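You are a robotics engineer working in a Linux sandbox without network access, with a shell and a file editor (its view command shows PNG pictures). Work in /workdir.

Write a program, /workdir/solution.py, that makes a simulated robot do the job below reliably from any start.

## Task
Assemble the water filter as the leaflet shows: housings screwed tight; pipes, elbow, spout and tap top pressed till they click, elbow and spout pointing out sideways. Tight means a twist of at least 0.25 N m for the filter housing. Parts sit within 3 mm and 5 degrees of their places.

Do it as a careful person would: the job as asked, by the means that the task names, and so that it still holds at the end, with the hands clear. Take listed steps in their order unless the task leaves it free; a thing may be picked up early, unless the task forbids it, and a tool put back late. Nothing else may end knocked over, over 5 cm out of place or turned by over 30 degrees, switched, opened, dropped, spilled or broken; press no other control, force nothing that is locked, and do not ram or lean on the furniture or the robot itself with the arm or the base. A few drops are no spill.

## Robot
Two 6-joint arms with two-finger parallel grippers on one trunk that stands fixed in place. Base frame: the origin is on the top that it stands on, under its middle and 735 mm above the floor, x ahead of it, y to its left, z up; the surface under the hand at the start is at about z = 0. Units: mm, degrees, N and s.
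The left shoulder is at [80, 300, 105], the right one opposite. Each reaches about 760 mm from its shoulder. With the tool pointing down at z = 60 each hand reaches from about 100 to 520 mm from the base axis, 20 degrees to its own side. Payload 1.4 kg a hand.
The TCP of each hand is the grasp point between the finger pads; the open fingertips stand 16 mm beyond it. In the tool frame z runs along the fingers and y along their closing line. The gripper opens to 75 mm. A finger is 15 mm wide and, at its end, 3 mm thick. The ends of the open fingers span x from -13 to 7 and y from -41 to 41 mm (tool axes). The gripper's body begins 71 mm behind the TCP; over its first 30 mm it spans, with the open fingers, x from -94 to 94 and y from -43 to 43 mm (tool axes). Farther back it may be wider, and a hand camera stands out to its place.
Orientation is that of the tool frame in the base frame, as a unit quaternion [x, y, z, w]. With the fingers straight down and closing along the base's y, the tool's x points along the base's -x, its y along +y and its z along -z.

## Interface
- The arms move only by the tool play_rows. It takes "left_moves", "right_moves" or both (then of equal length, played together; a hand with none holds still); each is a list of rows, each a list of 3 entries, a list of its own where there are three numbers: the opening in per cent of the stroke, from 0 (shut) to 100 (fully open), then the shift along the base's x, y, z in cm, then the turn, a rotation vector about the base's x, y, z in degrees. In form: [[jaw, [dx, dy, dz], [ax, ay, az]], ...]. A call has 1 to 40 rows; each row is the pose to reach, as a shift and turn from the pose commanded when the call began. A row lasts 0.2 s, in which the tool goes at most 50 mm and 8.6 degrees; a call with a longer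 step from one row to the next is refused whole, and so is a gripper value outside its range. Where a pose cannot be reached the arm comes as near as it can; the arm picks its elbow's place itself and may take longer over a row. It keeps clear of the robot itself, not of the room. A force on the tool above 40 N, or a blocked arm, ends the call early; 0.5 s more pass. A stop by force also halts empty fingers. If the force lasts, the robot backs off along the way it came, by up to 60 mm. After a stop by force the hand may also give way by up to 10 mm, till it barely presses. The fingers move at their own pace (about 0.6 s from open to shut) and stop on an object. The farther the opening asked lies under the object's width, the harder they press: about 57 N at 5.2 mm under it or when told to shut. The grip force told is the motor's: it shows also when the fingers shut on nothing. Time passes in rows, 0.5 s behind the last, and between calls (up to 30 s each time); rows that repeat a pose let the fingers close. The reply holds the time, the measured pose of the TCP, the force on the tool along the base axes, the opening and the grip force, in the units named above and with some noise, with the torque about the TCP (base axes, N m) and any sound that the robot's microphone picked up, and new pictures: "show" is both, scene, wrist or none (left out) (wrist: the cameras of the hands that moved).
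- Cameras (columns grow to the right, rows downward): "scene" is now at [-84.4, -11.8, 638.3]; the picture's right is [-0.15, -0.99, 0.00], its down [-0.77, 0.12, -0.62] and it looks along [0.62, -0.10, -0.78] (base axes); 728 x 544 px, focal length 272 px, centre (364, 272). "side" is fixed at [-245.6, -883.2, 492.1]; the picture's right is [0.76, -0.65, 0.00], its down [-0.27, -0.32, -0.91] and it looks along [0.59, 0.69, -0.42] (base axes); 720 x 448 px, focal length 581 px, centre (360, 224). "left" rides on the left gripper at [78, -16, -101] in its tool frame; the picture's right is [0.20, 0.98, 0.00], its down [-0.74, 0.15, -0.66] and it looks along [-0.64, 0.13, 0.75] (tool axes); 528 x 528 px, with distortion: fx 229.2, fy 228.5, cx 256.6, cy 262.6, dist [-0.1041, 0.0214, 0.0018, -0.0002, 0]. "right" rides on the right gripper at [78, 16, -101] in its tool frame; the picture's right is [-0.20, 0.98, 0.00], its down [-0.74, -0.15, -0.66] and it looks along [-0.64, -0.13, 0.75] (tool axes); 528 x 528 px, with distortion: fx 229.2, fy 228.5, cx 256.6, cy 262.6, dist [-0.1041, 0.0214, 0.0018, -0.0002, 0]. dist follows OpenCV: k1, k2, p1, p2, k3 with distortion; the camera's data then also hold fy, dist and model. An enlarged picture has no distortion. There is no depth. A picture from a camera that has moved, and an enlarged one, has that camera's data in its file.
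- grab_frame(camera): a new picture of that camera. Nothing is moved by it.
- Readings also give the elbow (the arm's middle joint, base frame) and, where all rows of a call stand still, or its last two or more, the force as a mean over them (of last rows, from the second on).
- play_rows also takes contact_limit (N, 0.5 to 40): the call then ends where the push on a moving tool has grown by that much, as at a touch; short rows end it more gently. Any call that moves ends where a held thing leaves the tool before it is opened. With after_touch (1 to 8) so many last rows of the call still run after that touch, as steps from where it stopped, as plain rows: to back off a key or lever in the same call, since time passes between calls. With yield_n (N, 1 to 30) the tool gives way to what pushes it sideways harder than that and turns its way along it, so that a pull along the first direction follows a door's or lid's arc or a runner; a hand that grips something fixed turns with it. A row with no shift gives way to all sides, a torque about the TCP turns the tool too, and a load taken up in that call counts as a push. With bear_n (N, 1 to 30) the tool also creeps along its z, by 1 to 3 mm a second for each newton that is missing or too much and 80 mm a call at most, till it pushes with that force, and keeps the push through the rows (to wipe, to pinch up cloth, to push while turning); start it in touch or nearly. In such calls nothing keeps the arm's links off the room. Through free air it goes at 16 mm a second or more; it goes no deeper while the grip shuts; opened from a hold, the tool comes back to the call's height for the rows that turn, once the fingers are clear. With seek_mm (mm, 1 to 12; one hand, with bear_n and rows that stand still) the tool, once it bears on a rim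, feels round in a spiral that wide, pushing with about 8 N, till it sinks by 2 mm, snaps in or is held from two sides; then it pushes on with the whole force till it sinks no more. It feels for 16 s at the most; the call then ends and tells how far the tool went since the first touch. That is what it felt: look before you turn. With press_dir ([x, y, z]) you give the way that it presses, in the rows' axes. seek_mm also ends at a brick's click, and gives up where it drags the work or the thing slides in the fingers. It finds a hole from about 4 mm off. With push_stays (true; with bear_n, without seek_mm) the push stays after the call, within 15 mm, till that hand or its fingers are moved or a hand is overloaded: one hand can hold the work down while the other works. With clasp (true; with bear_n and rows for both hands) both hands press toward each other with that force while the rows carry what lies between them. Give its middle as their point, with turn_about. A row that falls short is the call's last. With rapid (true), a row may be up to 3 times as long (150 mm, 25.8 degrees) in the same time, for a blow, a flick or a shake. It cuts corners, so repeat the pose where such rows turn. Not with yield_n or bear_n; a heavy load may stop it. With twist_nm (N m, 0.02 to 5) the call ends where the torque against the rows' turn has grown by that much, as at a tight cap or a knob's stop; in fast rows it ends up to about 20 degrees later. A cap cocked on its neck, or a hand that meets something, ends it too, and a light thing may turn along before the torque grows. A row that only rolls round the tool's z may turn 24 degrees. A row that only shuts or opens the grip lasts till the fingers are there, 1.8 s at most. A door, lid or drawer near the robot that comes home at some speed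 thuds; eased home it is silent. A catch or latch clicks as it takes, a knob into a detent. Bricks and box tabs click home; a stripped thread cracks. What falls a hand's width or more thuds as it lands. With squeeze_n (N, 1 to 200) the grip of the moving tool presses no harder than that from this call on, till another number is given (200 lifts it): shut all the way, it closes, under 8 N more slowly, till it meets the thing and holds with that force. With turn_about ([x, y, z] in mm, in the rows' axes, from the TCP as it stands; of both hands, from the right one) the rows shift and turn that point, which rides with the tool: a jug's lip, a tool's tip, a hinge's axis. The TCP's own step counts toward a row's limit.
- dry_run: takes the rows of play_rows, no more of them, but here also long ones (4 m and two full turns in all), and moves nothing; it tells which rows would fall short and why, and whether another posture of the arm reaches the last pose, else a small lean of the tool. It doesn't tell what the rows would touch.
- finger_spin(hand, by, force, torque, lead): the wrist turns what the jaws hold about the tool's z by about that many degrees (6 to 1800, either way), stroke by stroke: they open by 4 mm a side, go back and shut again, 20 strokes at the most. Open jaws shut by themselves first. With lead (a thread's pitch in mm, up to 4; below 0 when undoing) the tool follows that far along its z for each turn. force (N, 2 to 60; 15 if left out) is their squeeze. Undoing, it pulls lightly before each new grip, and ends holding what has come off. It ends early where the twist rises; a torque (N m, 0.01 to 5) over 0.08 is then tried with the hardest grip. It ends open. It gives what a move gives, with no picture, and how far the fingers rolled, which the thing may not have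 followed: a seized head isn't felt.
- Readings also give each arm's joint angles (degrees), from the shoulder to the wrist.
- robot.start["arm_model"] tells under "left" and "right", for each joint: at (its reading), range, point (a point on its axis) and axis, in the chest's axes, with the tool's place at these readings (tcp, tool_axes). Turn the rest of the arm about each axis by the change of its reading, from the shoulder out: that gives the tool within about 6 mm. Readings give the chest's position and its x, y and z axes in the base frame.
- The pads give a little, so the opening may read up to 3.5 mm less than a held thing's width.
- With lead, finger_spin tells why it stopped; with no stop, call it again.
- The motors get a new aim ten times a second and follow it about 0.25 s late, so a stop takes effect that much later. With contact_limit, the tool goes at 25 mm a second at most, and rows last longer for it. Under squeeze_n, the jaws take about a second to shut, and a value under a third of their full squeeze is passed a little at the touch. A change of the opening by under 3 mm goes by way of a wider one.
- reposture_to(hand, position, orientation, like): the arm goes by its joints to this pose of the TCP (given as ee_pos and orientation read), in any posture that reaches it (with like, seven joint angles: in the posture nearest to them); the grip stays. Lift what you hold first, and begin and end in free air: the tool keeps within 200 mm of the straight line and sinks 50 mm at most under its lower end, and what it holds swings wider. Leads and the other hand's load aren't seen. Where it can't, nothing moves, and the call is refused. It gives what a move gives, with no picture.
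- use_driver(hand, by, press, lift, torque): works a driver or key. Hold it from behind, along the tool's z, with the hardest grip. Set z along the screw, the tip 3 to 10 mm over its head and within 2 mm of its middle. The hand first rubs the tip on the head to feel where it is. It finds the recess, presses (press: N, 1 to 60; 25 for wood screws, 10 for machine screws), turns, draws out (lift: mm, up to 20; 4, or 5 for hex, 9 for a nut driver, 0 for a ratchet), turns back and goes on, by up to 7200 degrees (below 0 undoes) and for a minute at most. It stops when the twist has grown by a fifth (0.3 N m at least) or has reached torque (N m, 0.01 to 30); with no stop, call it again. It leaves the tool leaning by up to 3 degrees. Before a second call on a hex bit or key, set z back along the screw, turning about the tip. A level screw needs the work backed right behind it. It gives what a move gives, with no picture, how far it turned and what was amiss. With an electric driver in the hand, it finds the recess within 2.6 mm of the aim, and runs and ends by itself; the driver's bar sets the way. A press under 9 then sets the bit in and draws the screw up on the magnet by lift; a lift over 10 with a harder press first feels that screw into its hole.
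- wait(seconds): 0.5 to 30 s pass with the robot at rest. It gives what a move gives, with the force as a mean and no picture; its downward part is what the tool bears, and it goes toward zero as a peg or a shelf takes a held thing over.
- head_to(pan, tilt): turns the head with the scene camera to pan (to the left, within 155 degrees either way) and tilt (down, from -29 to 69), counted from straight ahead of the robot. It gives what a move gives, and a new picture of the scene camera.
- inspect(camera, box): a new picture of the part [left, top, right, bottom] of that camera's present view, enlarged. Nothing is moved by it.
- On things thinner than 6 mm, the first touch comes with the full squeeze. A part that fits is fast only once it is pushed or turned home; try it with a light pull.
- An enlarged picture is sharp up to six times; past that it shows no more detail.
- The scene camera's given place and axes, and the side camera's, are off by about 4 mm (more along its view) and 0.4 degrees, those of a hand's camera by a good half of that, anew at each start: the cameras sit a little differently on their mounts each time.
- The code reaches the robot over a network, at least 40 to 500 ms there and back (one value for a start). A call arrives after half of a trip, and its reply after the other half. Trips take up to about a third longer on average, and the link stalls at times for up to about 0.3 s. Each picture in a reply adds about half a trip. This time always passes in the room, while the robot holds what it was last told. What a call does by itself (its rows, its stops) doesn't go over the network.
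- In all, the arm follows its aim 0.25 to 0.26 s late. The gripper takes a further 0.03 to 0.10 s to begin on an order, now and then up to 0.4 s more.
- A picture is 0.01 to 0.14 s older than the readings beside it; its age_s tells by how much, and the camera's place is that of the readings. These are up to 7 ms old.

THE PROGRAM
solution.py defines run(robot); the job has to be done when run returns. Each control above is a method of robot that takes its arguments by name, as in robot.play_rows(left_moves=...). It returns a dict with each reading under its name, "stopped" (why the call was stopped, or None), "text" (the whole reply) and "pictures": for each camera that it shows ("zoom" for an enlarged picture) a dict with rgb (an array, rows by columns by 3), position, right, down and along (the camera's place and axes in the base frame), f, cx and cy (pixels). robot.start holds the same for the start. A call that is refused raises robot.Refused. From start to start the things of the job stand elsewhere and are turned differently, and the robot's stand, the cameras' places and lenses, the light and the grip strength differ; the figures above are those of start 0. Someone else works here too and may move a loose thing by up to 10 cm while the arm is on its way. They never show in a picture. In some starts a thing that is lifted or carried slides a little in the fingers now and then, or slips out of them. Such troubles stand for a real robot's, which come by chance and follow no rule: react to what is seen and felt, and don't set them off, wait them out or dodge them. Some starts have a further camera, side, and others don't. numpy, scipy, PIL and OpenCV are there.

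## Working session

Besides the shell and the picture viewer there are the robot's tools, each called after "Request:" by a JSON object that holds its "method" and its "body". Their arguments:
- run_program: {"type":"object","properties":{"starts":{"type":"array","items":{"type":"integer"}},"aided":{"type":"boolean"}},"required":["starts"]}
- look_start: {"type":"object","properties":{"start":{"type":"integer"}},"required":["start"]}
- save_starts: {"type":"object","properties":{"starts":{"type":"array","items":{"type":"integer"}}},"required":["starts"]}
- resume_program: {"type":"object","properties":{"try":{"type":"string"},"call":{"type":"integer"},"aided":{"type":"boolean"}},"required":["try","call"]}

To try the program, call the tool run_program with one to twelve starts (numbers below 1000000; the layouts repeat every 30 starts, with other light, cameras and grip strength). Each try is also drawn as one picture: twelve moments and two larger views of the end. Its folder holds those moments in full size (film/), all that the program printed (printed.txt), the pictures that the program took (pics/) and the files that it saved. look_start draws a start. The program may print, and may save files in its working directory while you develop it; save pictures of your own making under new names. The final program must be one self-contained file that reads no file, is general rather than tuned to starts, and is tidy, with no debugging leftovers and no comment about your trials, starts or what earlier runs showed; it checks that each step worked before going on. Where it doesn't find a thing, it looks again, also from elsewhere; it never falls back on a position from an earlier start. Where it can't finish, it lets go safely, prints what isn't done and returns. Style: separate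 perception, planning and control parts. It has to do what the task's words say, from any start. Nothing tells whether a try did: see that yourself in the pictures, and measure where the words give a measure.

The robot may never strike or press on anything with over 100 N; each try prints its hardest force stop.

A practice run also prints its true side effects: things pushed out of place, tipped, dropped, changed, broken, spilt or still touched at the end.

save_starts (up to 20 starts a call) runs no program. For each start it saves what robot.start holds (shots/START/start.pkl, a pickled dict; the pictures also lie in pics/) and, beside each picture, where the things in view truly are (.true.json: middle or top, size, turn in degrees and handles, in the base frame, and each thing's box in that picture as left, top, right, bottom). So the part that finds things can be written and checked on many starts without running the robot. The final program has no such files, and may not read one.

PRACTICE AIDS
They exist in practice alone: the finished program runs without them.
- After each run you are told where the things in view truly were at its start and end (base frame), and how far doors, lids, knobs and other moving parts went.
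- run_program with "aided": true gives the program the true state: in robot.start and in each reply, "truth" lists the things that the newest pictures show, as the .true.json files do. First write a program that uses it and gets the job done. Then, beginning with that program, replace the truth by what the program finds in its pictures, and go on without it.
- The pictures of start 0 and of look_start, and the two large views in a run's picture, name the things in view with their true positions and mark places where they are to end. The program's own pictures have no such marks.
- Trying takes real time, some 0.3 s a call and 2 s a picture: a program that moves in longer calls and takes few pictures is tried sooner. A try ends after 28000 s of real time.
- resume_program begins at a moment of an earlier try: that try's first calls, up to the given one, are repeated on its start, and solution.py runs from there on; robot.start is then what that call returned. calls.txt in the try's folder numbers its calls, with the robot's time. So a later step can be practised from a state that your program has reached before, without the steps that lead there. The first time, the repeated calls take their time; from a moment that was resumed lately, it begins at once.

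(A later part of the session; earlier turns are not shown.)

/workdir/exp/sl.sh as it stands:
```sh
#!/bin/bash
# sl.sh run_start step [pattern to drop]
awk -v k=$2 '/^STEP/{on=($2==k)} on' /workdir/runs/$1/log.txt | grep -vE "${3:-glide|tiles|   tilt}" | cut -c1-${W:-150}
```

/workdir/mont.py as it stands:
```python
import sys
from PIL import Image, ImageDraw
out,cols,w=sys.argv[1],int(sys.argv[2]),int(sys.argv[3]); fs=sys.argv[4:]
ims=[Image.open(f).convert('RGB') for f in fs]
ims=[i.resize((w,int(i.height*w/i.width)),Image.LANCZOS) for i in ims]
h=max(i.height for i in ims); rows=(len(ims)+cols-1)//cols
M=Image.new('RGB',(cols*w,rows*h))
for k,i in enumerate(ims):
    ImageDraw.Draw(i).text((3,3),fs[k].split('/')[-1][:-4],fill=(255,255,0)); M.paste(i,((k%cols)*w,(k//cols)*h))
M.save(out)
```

```bash
cd /workdir && cat src/s25_catalogue.py; ls runs/016_start7 | head -30
```

```text
from s20_shapes import *  #DEV

# ======================================================================================
# CATALOGUE: the parts, the base, the work board and the robot's own body.
# A part's frame has its origin at the bottom and z up, as it stands once it is fitted.
# ======================================================================================


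def tipped(*degrees, axis=0):
    return [turn(axis, angle * DEG) for angle in degrees]


class Kind:
    """A sort of part.
    grips: (a, b, half width, closing direction or None for any) lines along which it may be pinched.
    rests: the ways it lies on a flat top. shaky: for each, what it costs to leave it so.
    leans: further ways to look for it.
    entry: how far it slides into its place. hover: the height above its place from which it is lowered.
    drop: how far above its place it may be let go. finish: what makes it fast. pinned: it enters by a pin.
    play: how far it may lie aside in its place. sure: the share of its outline that a clear sighting shows."""

    def __init__(self, name, solids, colour, grips, rests, entry, drop, leans=(), twin=None, is_round=True,
                 hover=None, finish=None, body=None, sure=0.55, pinned=False, shaky=None, play=0.8):
        self.name, self.shape, self.colour, self.grips = name, Shape(solids), colour, grips
        self.rests, self.leans, self.is_round, self.finish, self.sure = rests, list(leans), is_round, finish, sure
        self.entry, self.drop, self.hover, self.pinned = entry, drop, hover or entry + 13.0, pinned
        self.leeway, self.shaky, self.play = 0.0 if finish else drop - 3.0, shaky or [0.0] * len(rests), play
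        self.twins = np.array([np.eye(4)] + ([] if twin is None else [twin]))
        self.body = Rods.of(body) if body else self.shape.rods
        self.hull = thinned(self.shape.skin, np.clip(self.shape.reach / 5, 4.0, 10.0))
        self.corners = self.shape.skin[ConvexHull(self.shape.skin).vertices]

    def equals(self, steps):
        """Moves that leave the part looking the same."""
        spins = turn(2, np.arange(steps if self.is_round else 1) * 2 * math.pi / steps)
        return (self.twins[:, None] @ spins).reshape(-1, 4, 4)

    def apart(self, A, B):
        """The distance and the angle between two poses of the part."""
        best = []
        for twin in self.twins:
            C = A @ twin
            angle = angle_between(C[:3, 2], B[:3, 2]) if self.is_round else norm(difference(C, B)[3:])
            best.append((angle, norm(apply(C, self.shape.middle) - apply(B, self.shape.middle))))
        return min(best)[::-1]

    def levelled(self, T):
        """The pose turned about the part's middle to the nearest way of lying on a flat top."""
        up, ups = T[2, :3], (np.array(self.rests)[:, None] @ self.twins)[..., 2, :3].reshape(-1, 3)
        if self.is_round:
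            ups = np.c_[np.outer(norm(ups[:, :2]), unit(up[:2] + 1e-9)), ups[:, 2]]
        nearest = ups[(ups @ up).argmax()]
        rotation = exp_rotation(unit(np.cross(nearest, up)) * angle_between(nearest, up))
        return T @ pose(rotation, self.shape.middle - rotation @ self.shape.middle)


def end_for_end(length):
    return shift(z=length) @ turn(0, math.pi)


def cartridge_kind(name, tint):
    return Kind(name, [rod(0, 100, 18.05, tint, bore=6.1)], tint, [(30, 100, 18.0, None)], tipped(0, 90),
                entry=24.1, drop=3.0, twin=end_for_end(100.0))


def spout_solids():
    arc = [(30 - 30 * math.cos(t), 0, 143 + 30 * math.sin(t)) for t in np.linspace(0, math.pi, 9)]
    bends = [(0, 0, 52)] + arc + [(60, 0, 128)]
    return ([rod(0, 14, 4.8, CHROME, rims=(1, 0)), rod(14, 46, 12.0, CHROME), rod(46, 52, 12.0, CHROME, 5.5, rims=(0, 0))]
            + [rod(a, b, 5.0, CHROME, rims=(0, b is bends[-1])) for a, b in zip(bends, bends[1:])])


def pipe_solids():
    solids = [rod((-14.5, 0, 26.4), (14.5, 0, 26.4), 6.0, BLUE, rims=(0, 0))]
    for x in (-20, 20):
        solids += [rod((x, 0, 0), (x, 0, 13.2), 3.85, BLUE, rims=(1, 0)), rod((x, 0, 13.2), (x, 0, 34.5), 6.5, NEUTRAL)]
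    return solids


RING = Kind("seal ring", [rod(0, 4.6, 29.5, RED, bore=24.7)], RED, [(0, 4.6, 29.5, None)], tipped(0),
            entry=16.9, drop=9.0, leans=tipped(15, 30, 45, 60, 80), twin=end_for_end(4.6), sure=0.65)
SEDIMENT = cartridge_kind("white sediment cartridge", WHITE)
CARBON = cartridge_kind("black carbon cartridge", BLACK)
RESIN = cartridge_kind("orange resin cartridge", ORANGE)
GUIDE = Kind("top guide", [rod(0, 9.5, 5.4, NEUTRAL, rims=(1, 0)), rod(9.5, 19.8, 16.0, NEUTRAL),
                           rod(19.8, 23, 16.0, NEUTRAL, 13.0, rims=(0, 1))], NEUTRAL,
             [(9.5, 19.8, 16.0, None)], tipped(0, 41.5, 90, 180), entry=9.5, drop=5.2, pinned=True, play=2.0)
HOUSING = Kind("housing", [rod(0, 16, 27.6, BLUE, bore=25.4), rod(16, 96.7, 27.2, ANY, rims=(0, 0), clear=True),
                           rod(96.7, 116, 27.4, BLUE), rod(116, 119, 27.4, BLUE, 24.5, rims=(0, 1))], BLUE,
               [(40, 116, 27.4, None)], tipped(0, 90, 180), entry=13.2, drop=10.2, hover=122.0, finish="screw",
               body=[rod(0, 119, 27.6, BLUE)], sure=0.43)
PIPE = Kind("link pipe", pipe_solids(), BLUE,
            [((-13, 0, 26.4), (13, 0, 26.4), 6.0, None), (13.2, 34.5, 26.5, EX)]
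            + [((x - 3.5, 0, 17.25), (x + 3.5, 0, 17.25), 17.25, EZ) for x in (-20, 20)], tipped(0, 90, 180),
            entry=10.2, drop=5.0, leans=tipped(60, 120), twin=turn(2, math.pi), is_round=False, finish="click",
            sure=0.5, pinned=True, shaky=(25.0, 0.0, 2.0))
ELBOW = Kind("elbow", [rod(0, 13.6, 3.97, GREEN, rims=(1, 0)), rod(13.6, 37.6, 7.42, GREEN),
                       rod((5, 0, 29.05), (27.0, 0, 29.05), 5.35, GREEN, rims=(0, 1))], GREEN,
             [(13.6, 37.6, 7.42, None), ((9.8, 0, 23.7), (9.8, 0, 34.4), 17.2, EX), (1.0, 11.3, 3.97, EX),
              ((11.3, 0, 29.05), (26.3, 0, 29.05), 5.35, EZ), ((-3.6, 0, 18.8), (3.6, 0, 18.8), 18.8, EZ)],
             [turn(0, side * 90 * DEG) @ turn(2, side * -4.4 * DEG) for side in (1, -1)] + tipped(180),
             entry=10.6, drop=5.0, leans=tipped(0, 55, -55) + tipped(-90, axis=1), is_round=False, finish="click",
             pinned=True, shaky=(0.0, 0.0, 6.0))
TRIM = Kind("trim ring", [rod(0, 11.5, 20.0, CHROME, bore=10.65)], CHROME, [(0, 11.5, 20.0, None)], tipped(0),
            entry=12.8, drop=6.0, leans=tipped(25, 50, 90), twin=end_for_end(11.5), sure=0.52)
SPOUT = Kind("spout", spout_solids(), CHROME, [(14, 46, 12.0, None), (54, 140, 5.0, None)], tipped(93, -93),
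             entry=14.0, drop=5.0, is_round=False, finish="click", sure=0.42, pinned=True)
SPOUT_STEM = Shape(spout_solids()[:4])
TAP = Kind("tap top", [rod(0, 20, 16.0, BLUE, bore=4.0, bores=(1, 0)), rod(20, 22, 16.0, BLUE, 14.0, rims=(0, 1))],
           BLUE, [(0, 20, 16.0, None)], tipped(0, 90, 180), entry=13.9, drop=6.0, leans=tipped(25), finish="click")

# The base's frame: origin in the middle of its top, x toward the spout.
NECKS = [(x, 27.0) for x in (-110.0, -25.0, 60.0)]
SOCKETS = [(x, -44.0) for x in (-140.0, -87.5, -47.5, -2.5, 37.5)]
BASE_HEIGHT = 36.7
BASE_BLOCK = Block.box((-165, -70, -BASE_HEIGHT), (165, 70, 0))


def upright(xy, height, radius, bore=0.0, foot=0.0, tint=NEUTRAL, rims=(1, 1)):
    return rod((*xy, foot), (*xy, height), radius, tint, bore=bore, rims=rims, bores=(0, 1))


def base_shape():
    solids = [upright(xy, 16.9, 23.75, 19.4) for xy in NECKS] + [upright(xy, 24.1, 5.42, rims=(0, 1)) for xy in NECKS]
    solids += [upright(xy, 9.6, 8.43, 4.3) for xy in SOCKETS] + [upright((135, 30), 12.8, 9.9, 5.33)]
    solids += [upright((135, -40), 3.5, 11.0), upright((135, -40), 16.4, 3.6, foot=3.5, tint=ANY, rims=(0, 1))]
    lines = [((-158, s * 69.85, -2.9), (158, s * 69.85, -2.9), s * EY, EZ, NEUTRAL) for s in (1, -1)]
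    lines += [((s * 164.7, -63, -2.9), (s * 164.7, 63, -2.9), s * EX, EZ, NEUTRAL) for s in (1, -1)]
    return Shape(solids, lines, [Block.box((-162, -67, -BASE_HEIGHT), (162, 67, -3.5))])


def box_rim(low, high, radius):
    """Rods along the twelve edges of a box."""
    corners = np.array(list(itertools.product(*zip(low, high))), float)
    return Rods.of([rod(a, b, radius, ANY) for a, b in itertools.combinations(corners, 2) if np.sum(a != b) == 1])


BASE = base_shape()
BASE_RIM = box_rim((-163, -68, 2 - BASE_HEIGHT), (163, 68, -2), 5.0)

# The leaflet's steps in their order: the kind of part and its place on the base.
STEPS = ([(RING, shift(*xy)) for xy in NECKS]
         + [(kind, shift(*xy)) for kind, xy in zip((SEDIMENT, CARBON, RESIN), NECKS)]
         + [(GUIDE, shift(*xy, 90.5)) for xy in NECKS]
         + [(HOUSING, shift(*xy, 3.7)) for xy in NECKS]
         + [(PIPE, shift(x, -44.0, -0.6)) for x in (-67.5, 17.5)]
         + [(ELBOW, shift(-140.0, -44.0, -1.0) @ turn(2, math.pi)), (TRIM, shift(135.0, 30.0)),
            (SPOUT, shift(135.0, 30.0, -1.2)), (TAP, shift(135.0, -40.0, 2.5))])

# Where a part can be stood upright and loose, to be taken anew: on the base, and in the holders of the board.
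BASE_SOCKETS = {ELBOW: [shift(-140.0, -44.0, -1.0), shift(135.0, 30.0, -0.8)], SPOUT: [shift(135.0, 30.0, -1.2)]}
SMALL_HOLDERS, BIG_HOLDER = [(6.2, -214.9), (6.2, -254.9), (6.2, -299.9), (6.2, -339.9), (8.2, -406.8)], (96.4, -240.0)
BOARD_SOCKETS = {ELBOW: [shift(*xy) for xy in SMALL_HOLDERS], SPOUT: [shift(*BIG_HOLDER)],
                 PIPE: [shift(6.2, y) @ turn(2, math.pi / 2) for y in (-234.9, -319.9)]}
THREAD_PITCH, THREAD_TURNS = 3.0, 3.0

# The board's frame: origin on its top, x away from the robot. Holders, leaflet and walls are fixed to it.
BOARD_TOP = 12.0
BOARD_BLOCK = Block.box((-133.5, -449, -60), (371, 449, 0))
LEAFLET_BLOCK = Block([(x, y, z) for y in (-19, -443) for x, z in ((177, 0), (330, 264), (371, 264), (371, 0))])
HOLDERS = [[upright((-78.8, y), 12.3, 11.15, 6.1) for y in (225.1, 310.2, 395.2)],
           [upright(xy, 10.6, 9.9, 4.7) for xy in SMALL_HOLDERS], [upright(BIG_HOLDER, 31.5, 17.0, 12.6)]]
SOCKET_HOLDERS = Shape(HOLDERS[1] + HOLDERS[2])
RAILS = [rod((x, y - 31, 4.4), (x, y + 31, 4.4), 3.6, NEUTRAL) for x in (-95.5, -63.0) for y in (-225, -310, -395)]
BOARD = Shape(sum(HOLDERS, []), [((-133.3, -440, -1), (-133.3, 440, -1), -EX, EZ, ANY),
                                 ((371.4, 20, -1), (371.4, 440, -1), EX, EZ, ANY),
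                                 ((-120, 449.1, -1), (360, 449.1, -1), EY, EZ, ANY),
                                 ((-120, -449.1, -1), (150, -449.1, -1), -EY, EZ, ANY),
                                 ((177.1, -20, 2), (177.1, -441, 2), -EZ, -EX, NEUTRAL)])
BOARD_RIM = Rods.of([rod((*a, -5), (*b, -5), 6.0, ANY) for a, b in zip(
    ((-133, -449), (-133, 449), (371, 620), (371, -449)), ((-133, 449), (371, 449), (371, -449), (-133, -449)))])
TABLE_HALF_WIDTH = 620.0
BOARD_SOLIDS = ([BOARD_BLOCK, LEAFLET_BLOCK, Rods.of(RAILS)] + [Rods.of(group) for group in HOLDERS]
                + [Block.box((372, -2000, -500), (900, 2000, 1500)),
                   Block.box((-1500, TABLE_HALF_WIDTH + 5, -500), (900, 2000, 1500))])

# What stands still in the robot's frame: the table, the head's pole and the feet of the arms.
TABLE_BLOCK = Block.box((-2000, -2000, -500), (2000, 2000, 0))
ROBOT_SOLIDS = [Rods.of([rod((0, 0, 0), (0, 0, 40), 58, ANY), rod((0, 0, 0), (-90, 0, 700), 34, ANY)])]
for foot in ARM_FOOT.values():
    ROBOT_SOLIDS += [Block.box(foot + (-38, -105, -5), foot + (42, 105, 8)),
                     Rods.of([rod(foot, foot + (0, 0, 70), 46, ANY)])]
SELF_MARGIN = 11.0
KEEP_OUT = [solid.grown(SELF_MARGIN) if isinstance(solid, Rods) else solid for solid in ROBOT_SOLIDS]

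# The hand in the tool frame. A finger by its sections: z, the x of its back edge, its thickness.
FINGER_FRONT, FINGER_TIP, FULL_OPENING = 6.5, 16.0, 75.0
FINGER_SECTIONS = np.array([(16, -8, 3), (8, -13, 4.5), (0, -20, 6), (-10, -29, 8), (-23, -40, 12), (-42, -61, 18),
                            (-53, -96, 23), (-68, -96, 23)], float)


def finger_back(z):
    return np.interp(-z, -FINGER_SECTIONS[:, 0], FINGER_SECTIONS[:, 1])


def hand_spheres():
    """Rows of x, y, z, radius, the finger that the sphere moves with, and the gap to leave round it."""
    rows = []
    for z in (14.4, 10.5, 5.5, -1.5, -10.5, -22.0, -37.0, -56.0):
        r = np.interp(-z, -FINGER_SECTIONS[:, 0], FINGER_SECTIONS[:, 2]) / 2
        back, front = finger_back(z) + r, FINGER_FRONT - r
        rows += [(x, side * r, z, r, side, np.interp(-z, (-10, 20, 56), (0.7, 2.0, 4.0))) for side in (1, -1)
                 for x in np.linspace(back, front, 2 + int((front - back) / max(5.0, 2.2 * r)))]
    rows += [(x, y, -75, 15, 0, 4) for x in (-80, -56, -32, -9) for y in (-29, 0, 29)]
    rows += [(-44, 0, z, 30, 0, 5) for z in (-105, -135, -165)] + [(-80, 0, -97, 17, 0, 5)]
    rows += [(x, 0, -116 + 0.1 * x, 11, 0, 4) for x in (-5, 15, 35, 55)] + [(78, 0, -104, 22, 0, 4)]
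    return np.array(rows, float)


HAND = hand_spheres()
FINGERTIPS = HAND[:, 2] > 0.0
HAND_SAMPLE = (np.arange(len(HAND)) % 3 == 0) | (HAND[:, 2] < -90.0)
CAMERA_SIDE = {"left": -16.0, "right": 16.0}
# Spheres that cover the arm: the link that they ride on, x, y, z, radius.
ARM = np.array([(1, 0, 0, z, 46) for z in (130, 195, 264)] + [(2, -55, 0, z, 42) for z in (15, 70, 130, 190)]
               + [(2, -60, y, 245, 36) for y in (-18, 18)] + [(3, 0, 0, 40, 36), (3, 0, 0, 74, 36), (3, -55, 0, 74, 34)], float)


def hand_points(hand, opening):
    """The centres of the hand's spheres in the tool frame, for one opening or for several."""
    points = HAND[:, :3] + np.asarray(opening, float)[..., None, None] / 2 * HAND[:, 4:5] * EY
    points[..., 1] += CAMERA_SIDE[hand] * np.clip((HAND[:, 0] + 5) / 83, 0, 1) * (HAND[:, 2] < -100)
    return points


def arm_points(frames):
    return np.stack([apply(frames[int(row[0])], row[1:4]) for row in ARM], -2)


def arm_solid(hand, q):
    """A whole arm as rods."""
    f = link_frames(hand, q)
    ends = [((0, 0, 0, 50), (0, 20, 0, 105), 46), ((1, 0, 0, -25), (1, 0, 0, 290), 46), ((2, -55, 0, -20), (2, -60, 0, 270), 42),
            ((3, 0, 0, 0), (3, -15, 0, 100), 46), ((6, -44, 0, -166), (6, -44, 0, -55), 62), ((6, -12, 0, -60), (6, -4, 0, 16), 52),
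            ((6, -10, 0, -112), (6, 96, 0, -104), 34)]
    return Rods.of([rod(apply(f[a[0]], a[1:]), apply(f[b[0]], b[1:]), radius, ANY) for a, b, radius in ends])


@functools.lru_cache(maxsize=64)
def finger_screens(opening):
    """The two fingers as solids that hide things from the hand's camera, a little larger than they are."""
    front = [(x, y, z + 2.0 * (z > 15)) for z, back, thick in FINGER_SECTIONS[:6]
             for x in (back - 2.0, FINGER_FRONT + 1.5) for y in (-0.8, thick + 2.0)]
    rear = [(x, y, z) for x in (-98, FINGER_FRONT + 1.5) for y in (-1, 25) for z in (-48, -70)]
    return [Block((np.array(corners) + (0, opening / 2, 0)) * (1, side, 1)) for side in (1, -1) for corners in (front, rear)]
calls.txt
dbg
film
film.png
log.txt
pics
printed.txt
probe.pkl
solution.py
```

```bash
cd /workdir && d=runs/016_start7/dbg; python3 mont.py v/m.png 3 500 $d/052.jpg $d/053.jpg $d/055.jpg $d/067.jpg $d/069.jpg $d/070.jpg $d/071.jpg $d/073.jpg $d/075.jpg; W=130 exp/sl.sh 016_start7 14 'glide|patterns|slipped' | head -20
```

```text
STEP 14 elbow [call 124 t 294 cpu 48 mem 327]
  leg right 1.43 final tilt 0 > 0 w 14.84 at [351.3 -301.1 31.4] [call 124 t 294 cpu 48 mem 327]
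   sight 0.53 chi 1 [-1.04 -0.89 0.01] [-0.28 0.07 0.21] #51
   look prior 0.52 29.01 ((0.54 32.00) (0.47 23.50))
   socketed #52
   sight 0.53 chi 1 [-0.02 -1.04 1.06] [0.17 0.06 0.00] #53
   look prior 0.41 14.80 ((0.54 22.35) (0.46 15.74) (0.42 15.28))
   sight 0.50 chi 0 [-0.23 -1.37 1.48] [-1.36 -0.56 -1.13] #54
   examined elbow (0.95 0.98) moved [3.80 8.91 -1.99] 50.54
   drift [0.12 -0.12 0.50 -1.02 0.29 0.58] [0.08 -0.47 -0.01 -0.28 0.16 0.18]
   gripped 32.30 of 34.40
   held 0.25 [-6.95 0.02 -3.27] [-0.35 52.5 -3.59] #55
  onward 11.68 stop [357.2 -202.1 12.5] [0.00 -0.00 1.00]
   held 0.46 [-0.35 -0.59 1.76] [-0.25 -1.09 0.23] #56
   sight 0.70 chi 1 [-0.25 -1.74 0.72] [0.08 -0.29 0.26] #57
  at [2.02 0.13 22.2]
   held 0.42 [-0.44 0.08 -0.20] [-0.15 -0.01 0.18] #58
   sight 0.64 chi 3 [-0.42 -0.90 0.74] [0.01 -0.56 0.36] #59
  at [-0.47 -1.10 15.3]
  entered [2.05 -0.33 10.4] of 10.60
```

View /workdir/v/m.png

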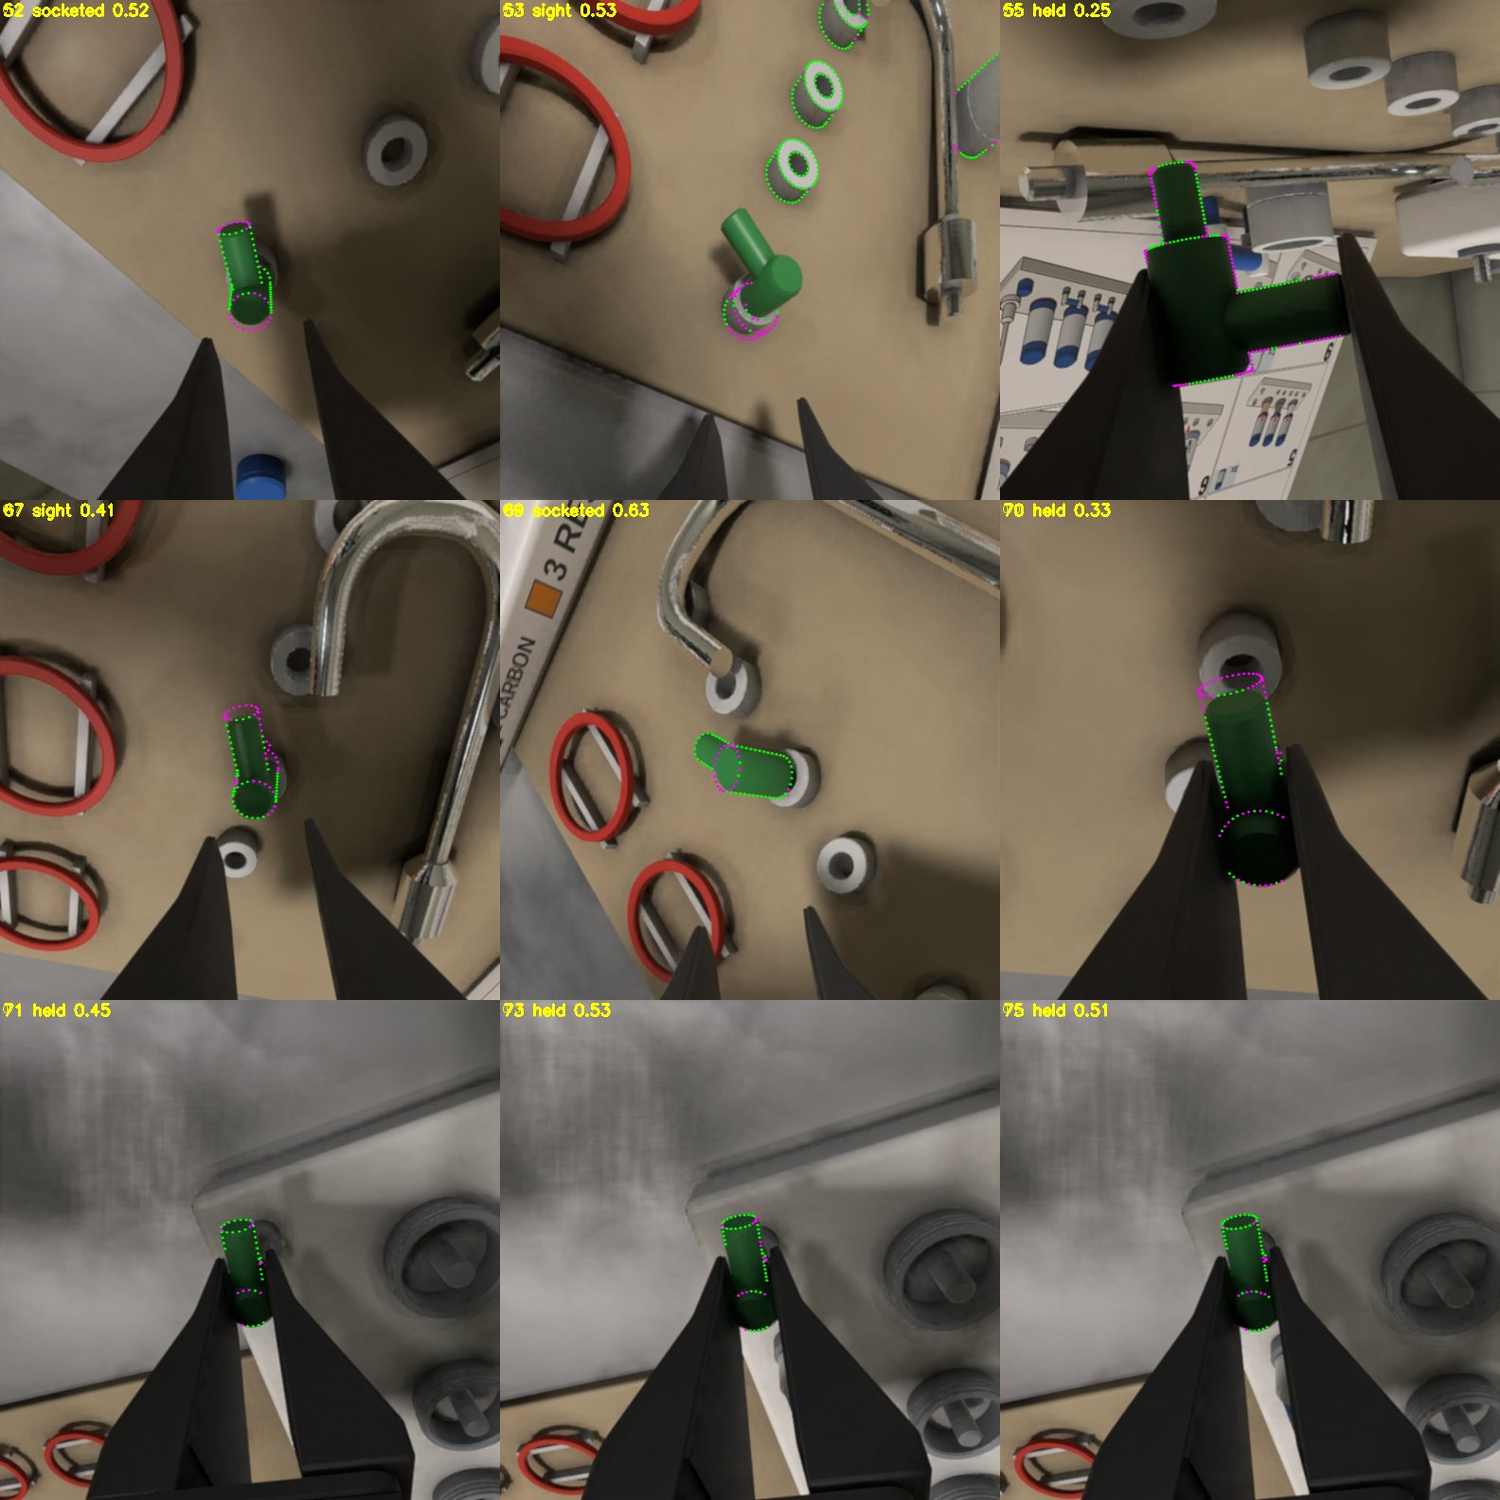

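```bash
cd /workdir && d=runs/016_start6/dbg; e=runs/016_start1/dbg; python3 mont.py v/m.png 3 500 $d/055.jpg $d/056.jpg $d/058.jpg $d/071.jpg $d/072.jpg $d/083.jpg $e/113.jpg $e/116.jpg $e/118.jpg; for r in 10 14 15 17; do echo "=========== $r"; W=110 exp/sl.sh 016_start$r 14 'glide|patterns|sight|slipped|look prior|socketed|survey|tiles|push 3.5' | head -48; done
```

```text
=========== 10
STEP 14 elbow [call 88 t 205 cpu 44 mem 327]
  leg right 7.38 final tilt 52 > 52 w 34.40 at [349.4 -239.6 31.0] [call 88 t 205 cpu 44 mem 327]
   not there False #39
   examined elbow (0.00 0.97) moved [-7.56 9.09 -11.3] 112.30
   gripped 37.00 of 37.60
   held 0.63 [-0.23 -1.10 -0.96] [2.99 -2.03 2.04] #42
  onward 19.26 stop [174.1 -25.3 7.40] [-0.08 1.00 0.00]
   held 0.60 [-0.17 0.18 0.15] [0.94 0.42 0.51] #43
  leg right 23.83 stop tilt 4 > 4 w 34.40 at [173.8 -3.69 6.65] [call 106 t 250 cpu 60 mem 327]
   examined elbow (1.43) moved [-1.57 3.39 -3.69] 1.54
   gripped 32.20 of 34.40
   held 0.69 [-0.99 -1.38 -1.18] [-0.10 -0.03 0.22] #45
  onward 24.76 stop [280.9 -387.9 7.40] [-0.08 1.00 0.00]
   held 0.60 [0.25 0.16 -0.45] [-0.35 0.25 0.09] #46
  leg right 16.10 stop tilt 30 > 60 w 34.40 at [279.3 -410.7 6.65] [call 121 t 301 cpu 81 mem 327]
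   examined elbow (1.23) moved [1.09 0.20 -1.25] 1.77
   gripped 32.30 of 34.40
   held 0.80 [1.45 0.06 0.05] [0.63 1.51 0.46] #48
  onward 13.81 stop [383.5 -34.1 45.9] [0.00 0.00 1.00]
   held 0.76 [-0.83 -0.84 1.70] [0.25 -1.46 0.11] #49
  at [-3.80 2.20 29.6]
   held 0.68 [0.03 -0.03 0.08] [0.03 0.23 0.04] #51
  at [1.40 1.09 18.8]
  entered [-2.36 0.76 9.04] of 10.60
  down [-0.69 4.30 6.65]
  push 5.00 [0.72 2.88 -0.54] read [1.70 1.20 5.70] 32.30
  leg right 6.82 final tilt 52 > 52 w 34.40 at [375.1 -29.2 64.9] [call 141 t 348 cpu 90 mem 327]
   examined elbow (1.07) moved [3.80 3.40 -0.92] 26.78
  leg right 8.16 final tilt 42 > 45 w 14.84 at [378.9 -25.8 64.0] [call 143 t 349 cpu 91 mem 327]
   examined elbow (0.91 1.09) moved [-3.38 -4.37 -0.00] 28.02
   gripped 32.30 of 34.40
   held 0.58 [-4.35 -0.52 1.37] [0.43 2.92 -0.40] #59
  onward 6.99 final [310.0 240.9 46.4] [0.00 0.00 1.00]
 TROUBLE the place for the elbow is not to be seen [call 155 t 379 cpu 96 mem 327]
   held 0.35 [0.88 -0.71 -0.37] [-2.80 -0.41 -2.37] #70
  onward 12.44 final [310.0 240.9 46.4] [0.00 0.00 1.00]
  at [-1.40 -0.63 30.1]
  at [0.01 -0.23 18.4]
  entered [-0.46 -0.93 10.5] of 10.60
  down [1.14 1.93 1.71]
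  push 5.00 [0.88 0.03 1.74] read [2.60 14.0 6.90] 32.30
  push 9.00 [1.72 -1.36 -0.67] read [-1.70 -11.0 4.50] 32.30
   TEXT 181 (heard: snap)
  push 14.00 [3.48 -1.79 -3.12] read [0.30 -4.00 10.9] 32.30
TOLD clicked ((lter base (350.00 102.00 43.00) -90.00 0)) believed -89.95
   TEXT 184 (heard: pop)
TWISTED [11.1 -0.39 -20.7] 32.30 (snap pop)
TOLD twisted ((lter base (350.00 102.00 43.00) -90.00 0)) believed -89.95
=========== 14
STEP 14 elbow [call 73 t 215 cpu 42 mem 314]
  leg left 25.74 stop tilt 30 > 30 w 7.94 at [183.5 -244.3 6.35] [call 86 t 252 cpu 46 mem 314]
   examined elbow (1.14) moved [1.02 -2.63 -0.33] 1.35
   drift [-0.02 0.68 -1.20 0.92 -0.23 -0.07] [0.07 0.38 -0.17 0.25 0.07 -0.01]
   gripped 6.40 of 7.94
   held 0.26 [0.07 -0.48 0.50] [1.08 -3.99 0.46] #38
  onward 20.24 stop [325.9 187.7 19.4] [-0.08 1.00 0.00]
   held 0.40 [0.51 -0.98 -0.13] [0.80 -2.25 -0.85] #39
  leg left 14.41 stop tilt 30 > 60 w 34.40 at [324.6 167.1 18.7] [call 101 t 291 cpu 57 mem 314]
   examined elbow (1.19) moved [4.36 7.39 -3.01] 2.86
  leg left 23.97 stop tilt 9 > 9 w 34.40 at [329.0 174.5 15.6] [call 104 t 305 cpu 60 mem 314]
   examined elbow (1.28) moved [-1.61 -3.49 -0.22] 9.82
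   gripped 32.40 of 34.40
   held 0.61 [-0.03 0.12 -4.69] [3.87 7.74 -1.46] #42
  onward 20.26 stop [343.4 155.4 19.5] [0.01 1.00 -0.00]
   held 0.35 [0.28 -0.41 -0.42] [-0.51 1.44 0.30] #43
  leg left 12.87 stop tilt 38 > 52 w 34.40 at [324.4 167.6 18.7] [call 119 t 344 cpu 72 mem 314]
   examined elbow (0.98) moved [3.82 -5.38 -0.86] 0.98
 TROUBLE the fingers met something on their way [call 124 t 357 cpu 74 mem 314]
  leg left 18.38 stop tilt 37 > 52 w 34.40 at [328.2 162.3 17.8] [call 137 t 365 cpu 87 mem 326]
   examined elbow (1.24) moved [-0.74 -0.98 0.22] 0.27
 TROUBLE the fingers met something on their way [call 142 t 395 cpu 89 mem 326]
  leg left 21.95 stop tilt 4 > 4 w 34.40 at [322.4 167.9 18.4] [call 155 t 403 cpu 106 mem 326]
   examined elbow (1.19) moved [1.99 -0.78 -1.99] 7.73
   gripped 32.40 of 34.40
   held 0.31 [0.44 0.30 -1.36] [1.43 -0.06 0.12] #63
  onward 19.57 stop [346.2 165.6 19.4] [-0.08 1.00 0.00]
   held 0.35 [-0.23 0.26 0.11] [1.46 0.66 1.38] #64
  leg left 12.86 stop tilt 38 > 52 w 34.40 at [325.3 165.9 18.7] [call 170 t 460 cpu 118 mem 326]
   examined elbow (1.06) moved [6.14 -3.32 -0.72] 3.47
 TROUBLE the fingers met something on their way [call 176 t 474 cpu 120 mem 326]
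FAILED 14
=========== 15
STEP 14 elbow [call 130 t 394 cpu 55 mem 330]
   examined elbow (1.01) moved [-1.75 -6.27 1.98] 4.12
  leg right 29.92 stop tilt 39 > 53 w 34.40 at [488.1 -409.1 20.4] [call 132 t 413 cpu 58 mem 330]
   examined elbow (1.28) moved [6.92 0.13 -1.22] 3.40
 TROUBLE the fingers met something on their way [call 138 t 432 cpu 60 mem 330]
  leg right 33.31 stop tilt 2 > 3 w 37.60 at [495.0 -408.9 19.2] [call 151 t 439 cpu 65 mem 330]
   examined elbow (1.26) moved [-8.29 4.82 -0.33] 2.12
   gripped 37.30 of 37.60
   held 0.81 [-1.99 -0.05 -0.22] [4.87 2.83 1.03] #68
  onward 28.31 stop [376.2 -57.8 19.4] [-0.08 -1.00 0.00]
   held 0.53 [0.10 -0.26 -0.95] [0.02 0.15 -0.04] #69
  leg right 30.12 stop tilt 38 > 53 w 34.40 at [354.4 -58.6 18.7] [call 167 t 501 cpu 76 mem 330]
   examined elbow (1.18) moved [6.17 6.97 -2.31] 2.82
   gripped 32.50 of 34.40
   held 0.46 [-0.22 -0.28 -3.55] [-1.53 0.85 2.39] #71
  onward 26.61 stop [358.0 -406.4 12.5] [0.00 0.00 1.00]
   held 0.62 [-0.32 0.38 -1.09] [-0.43 0.56 -0.01] #72
  at [-4.17 -0.22 20.4]
   held 0.62 [0.76 -0.21 0.19] [0.12 0.50 0.12] #74
  at [-2.16 1.44 15.7]
  entered [2.15 2.16 14.3] of 10.60
   held 0.58 [0.20 -0.04 -0.11] [-0.12 -0.65 -0.34] #76
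  at [-0.25 0.18 15.2]
  entered [2.17 1.15 14.1] of 10.60
   held 0.60 [-0.26 0.08 -0.19] [0.01 -0.10 -0.02] #78
  at [1.39 -0.14 16.0]
  entered [-1.60 0.94 6.56] of 10.60
  down [-1.74 0.39 4.26]
  leg right 18.37 stop tilt 22 > 23 w 34.40 at [367.4 -410.0 31.5] [call 199 t 578 cpu 87 mem 330]
   examined elbow (1.07) moved [0.54 3.63 -2.09] 3.92
   gripped 32.30 of 34.40
   held 0.43 [-0.08 -1.34 -2.71] [3.21 -3.39 -1.47] #82
  onward 16.13 stop [408.1 65.6 46.9] [0.00 0.01 1.00]
   held 0.62 [-0.86 0.02 1.45] [-0.40 0.61 -0.89] #83
  at [1.24 -0.31 25.6]
   held 0.63 [0.12 -0.19 0.16] [0.24 0.89 0.02] #85
  at [1.12 -0.01 19.5]
  entered [-1.21 -1.29 9.59] of 10.60
   held 0.61 [-0.18 0.04 -0.03] [-0.07 0.47 0.12] #87
  at [-0.30 -0.26 17.3]
  entered [-1.87 -1.63 8.79] of 10.60
  leg right 22.69 stop tilt 23 > 22 w 34.40 at [413.6 57.0 66.6] [call 225 t 647 cpu 102 mem 330]
FAILED 14
=========== 17
STEP 14 elbow [call 129 t 290 cpu 52 mem 327]
  leg right 14.22 stop tilt 4 > 4 w 37.60 at [375.4 -462.2 18.4] [call 129 t 290 cpu 54 mem 327]
   examined elbow (1.06) moved [-0.69 0.89 -3.26] 3.92
   drift [-0.11 0.30 -1.63 0.49 0.03 -0.34] [-0.02 0.45 -0.50 0.51 -0.12 -0.20]
   gripped 37.00 of 37.60
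   held 0.54 [-0.26 0.27 -0.00] [1.71 -2.38 0.42] #61
  onward 11.07 stop [346.2 -347.6 19.4] [-0.08 -1.00 0.00]
   held 0.52 [-0.08 0.17 0.83] [1.21 0.07 0.29] #62
  leg right 4.28 final tilt 53 > 38 w 34.40 at [325.5 -349.9 18.7] [call 145 t 328 cpu 62 mem 327]
   examined elbow (0.73 1.13) moved [-0.22 4.83 -2.28] 6.30
   gripped 37.00 of 37.60
   held 0.54 [-3.86 0.67 1.13] [3.68 3.49 -2.22] #65
  onward 11.07 stop [346.2 -347.6 19.4] [-0.08 -1.00 0.00]
   held 0.51 [-0.12 -0.27 0.20] [0.35 -0.25 -0.04] #66
  leg right 4.28 final tilt 53 > 37 w 34.40 at [324.6 -348.4 18.7] [call 162 t 370 cpu 70 mem 327]
   examined elbow (1.23) moved [10.6 7.47 -0.32] 0.90
   gripped 32.20 of 34.40
   held 0.30 [2.61 -0.24 -1.32] [0.90 -0.84 -1.17] #68
  onward 3.24 final [399.1 -71.7 47.1] [0.01 -0.00 1.00]
   held 0.60 [2.09 0.31 -2.77] [-0.31 2.89 0.46] #69
  at [-1.43 2.72 31.0]
   held 0.61 [-0.27 0.20 -0.40] [-0.05 1.29 0.59] #71
  at [-0.62 -0.70 18.7]
  entered [-0.99 0.96 8.33] of 10.60
  down [1.45 -0.92 0.59]
   TEXT 178 (heard: snap)
  push 5.00 [1.25 0.23 -4.22] read [0.20 0.20 4.80] 31.80
   TEXT 179 (heard: pop)
TOLD clicked ((lter base (263.00 -126.00 40.00) -176.00 1)) believed -175.86
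TWISTED [0.18 0.13 -7.64] 31.80 (snap pop)
TOLD twisted ((lter base (263.00 -126.00 40.00) -176.00 1)) believed -175.86
  SITS elbow 0.23 [-0.66 0.46 -0.25 0.99] free 0.33 [-1.25 1.04 -6.14 6.08] z 0.32 [-6.59 2.56] #74
```

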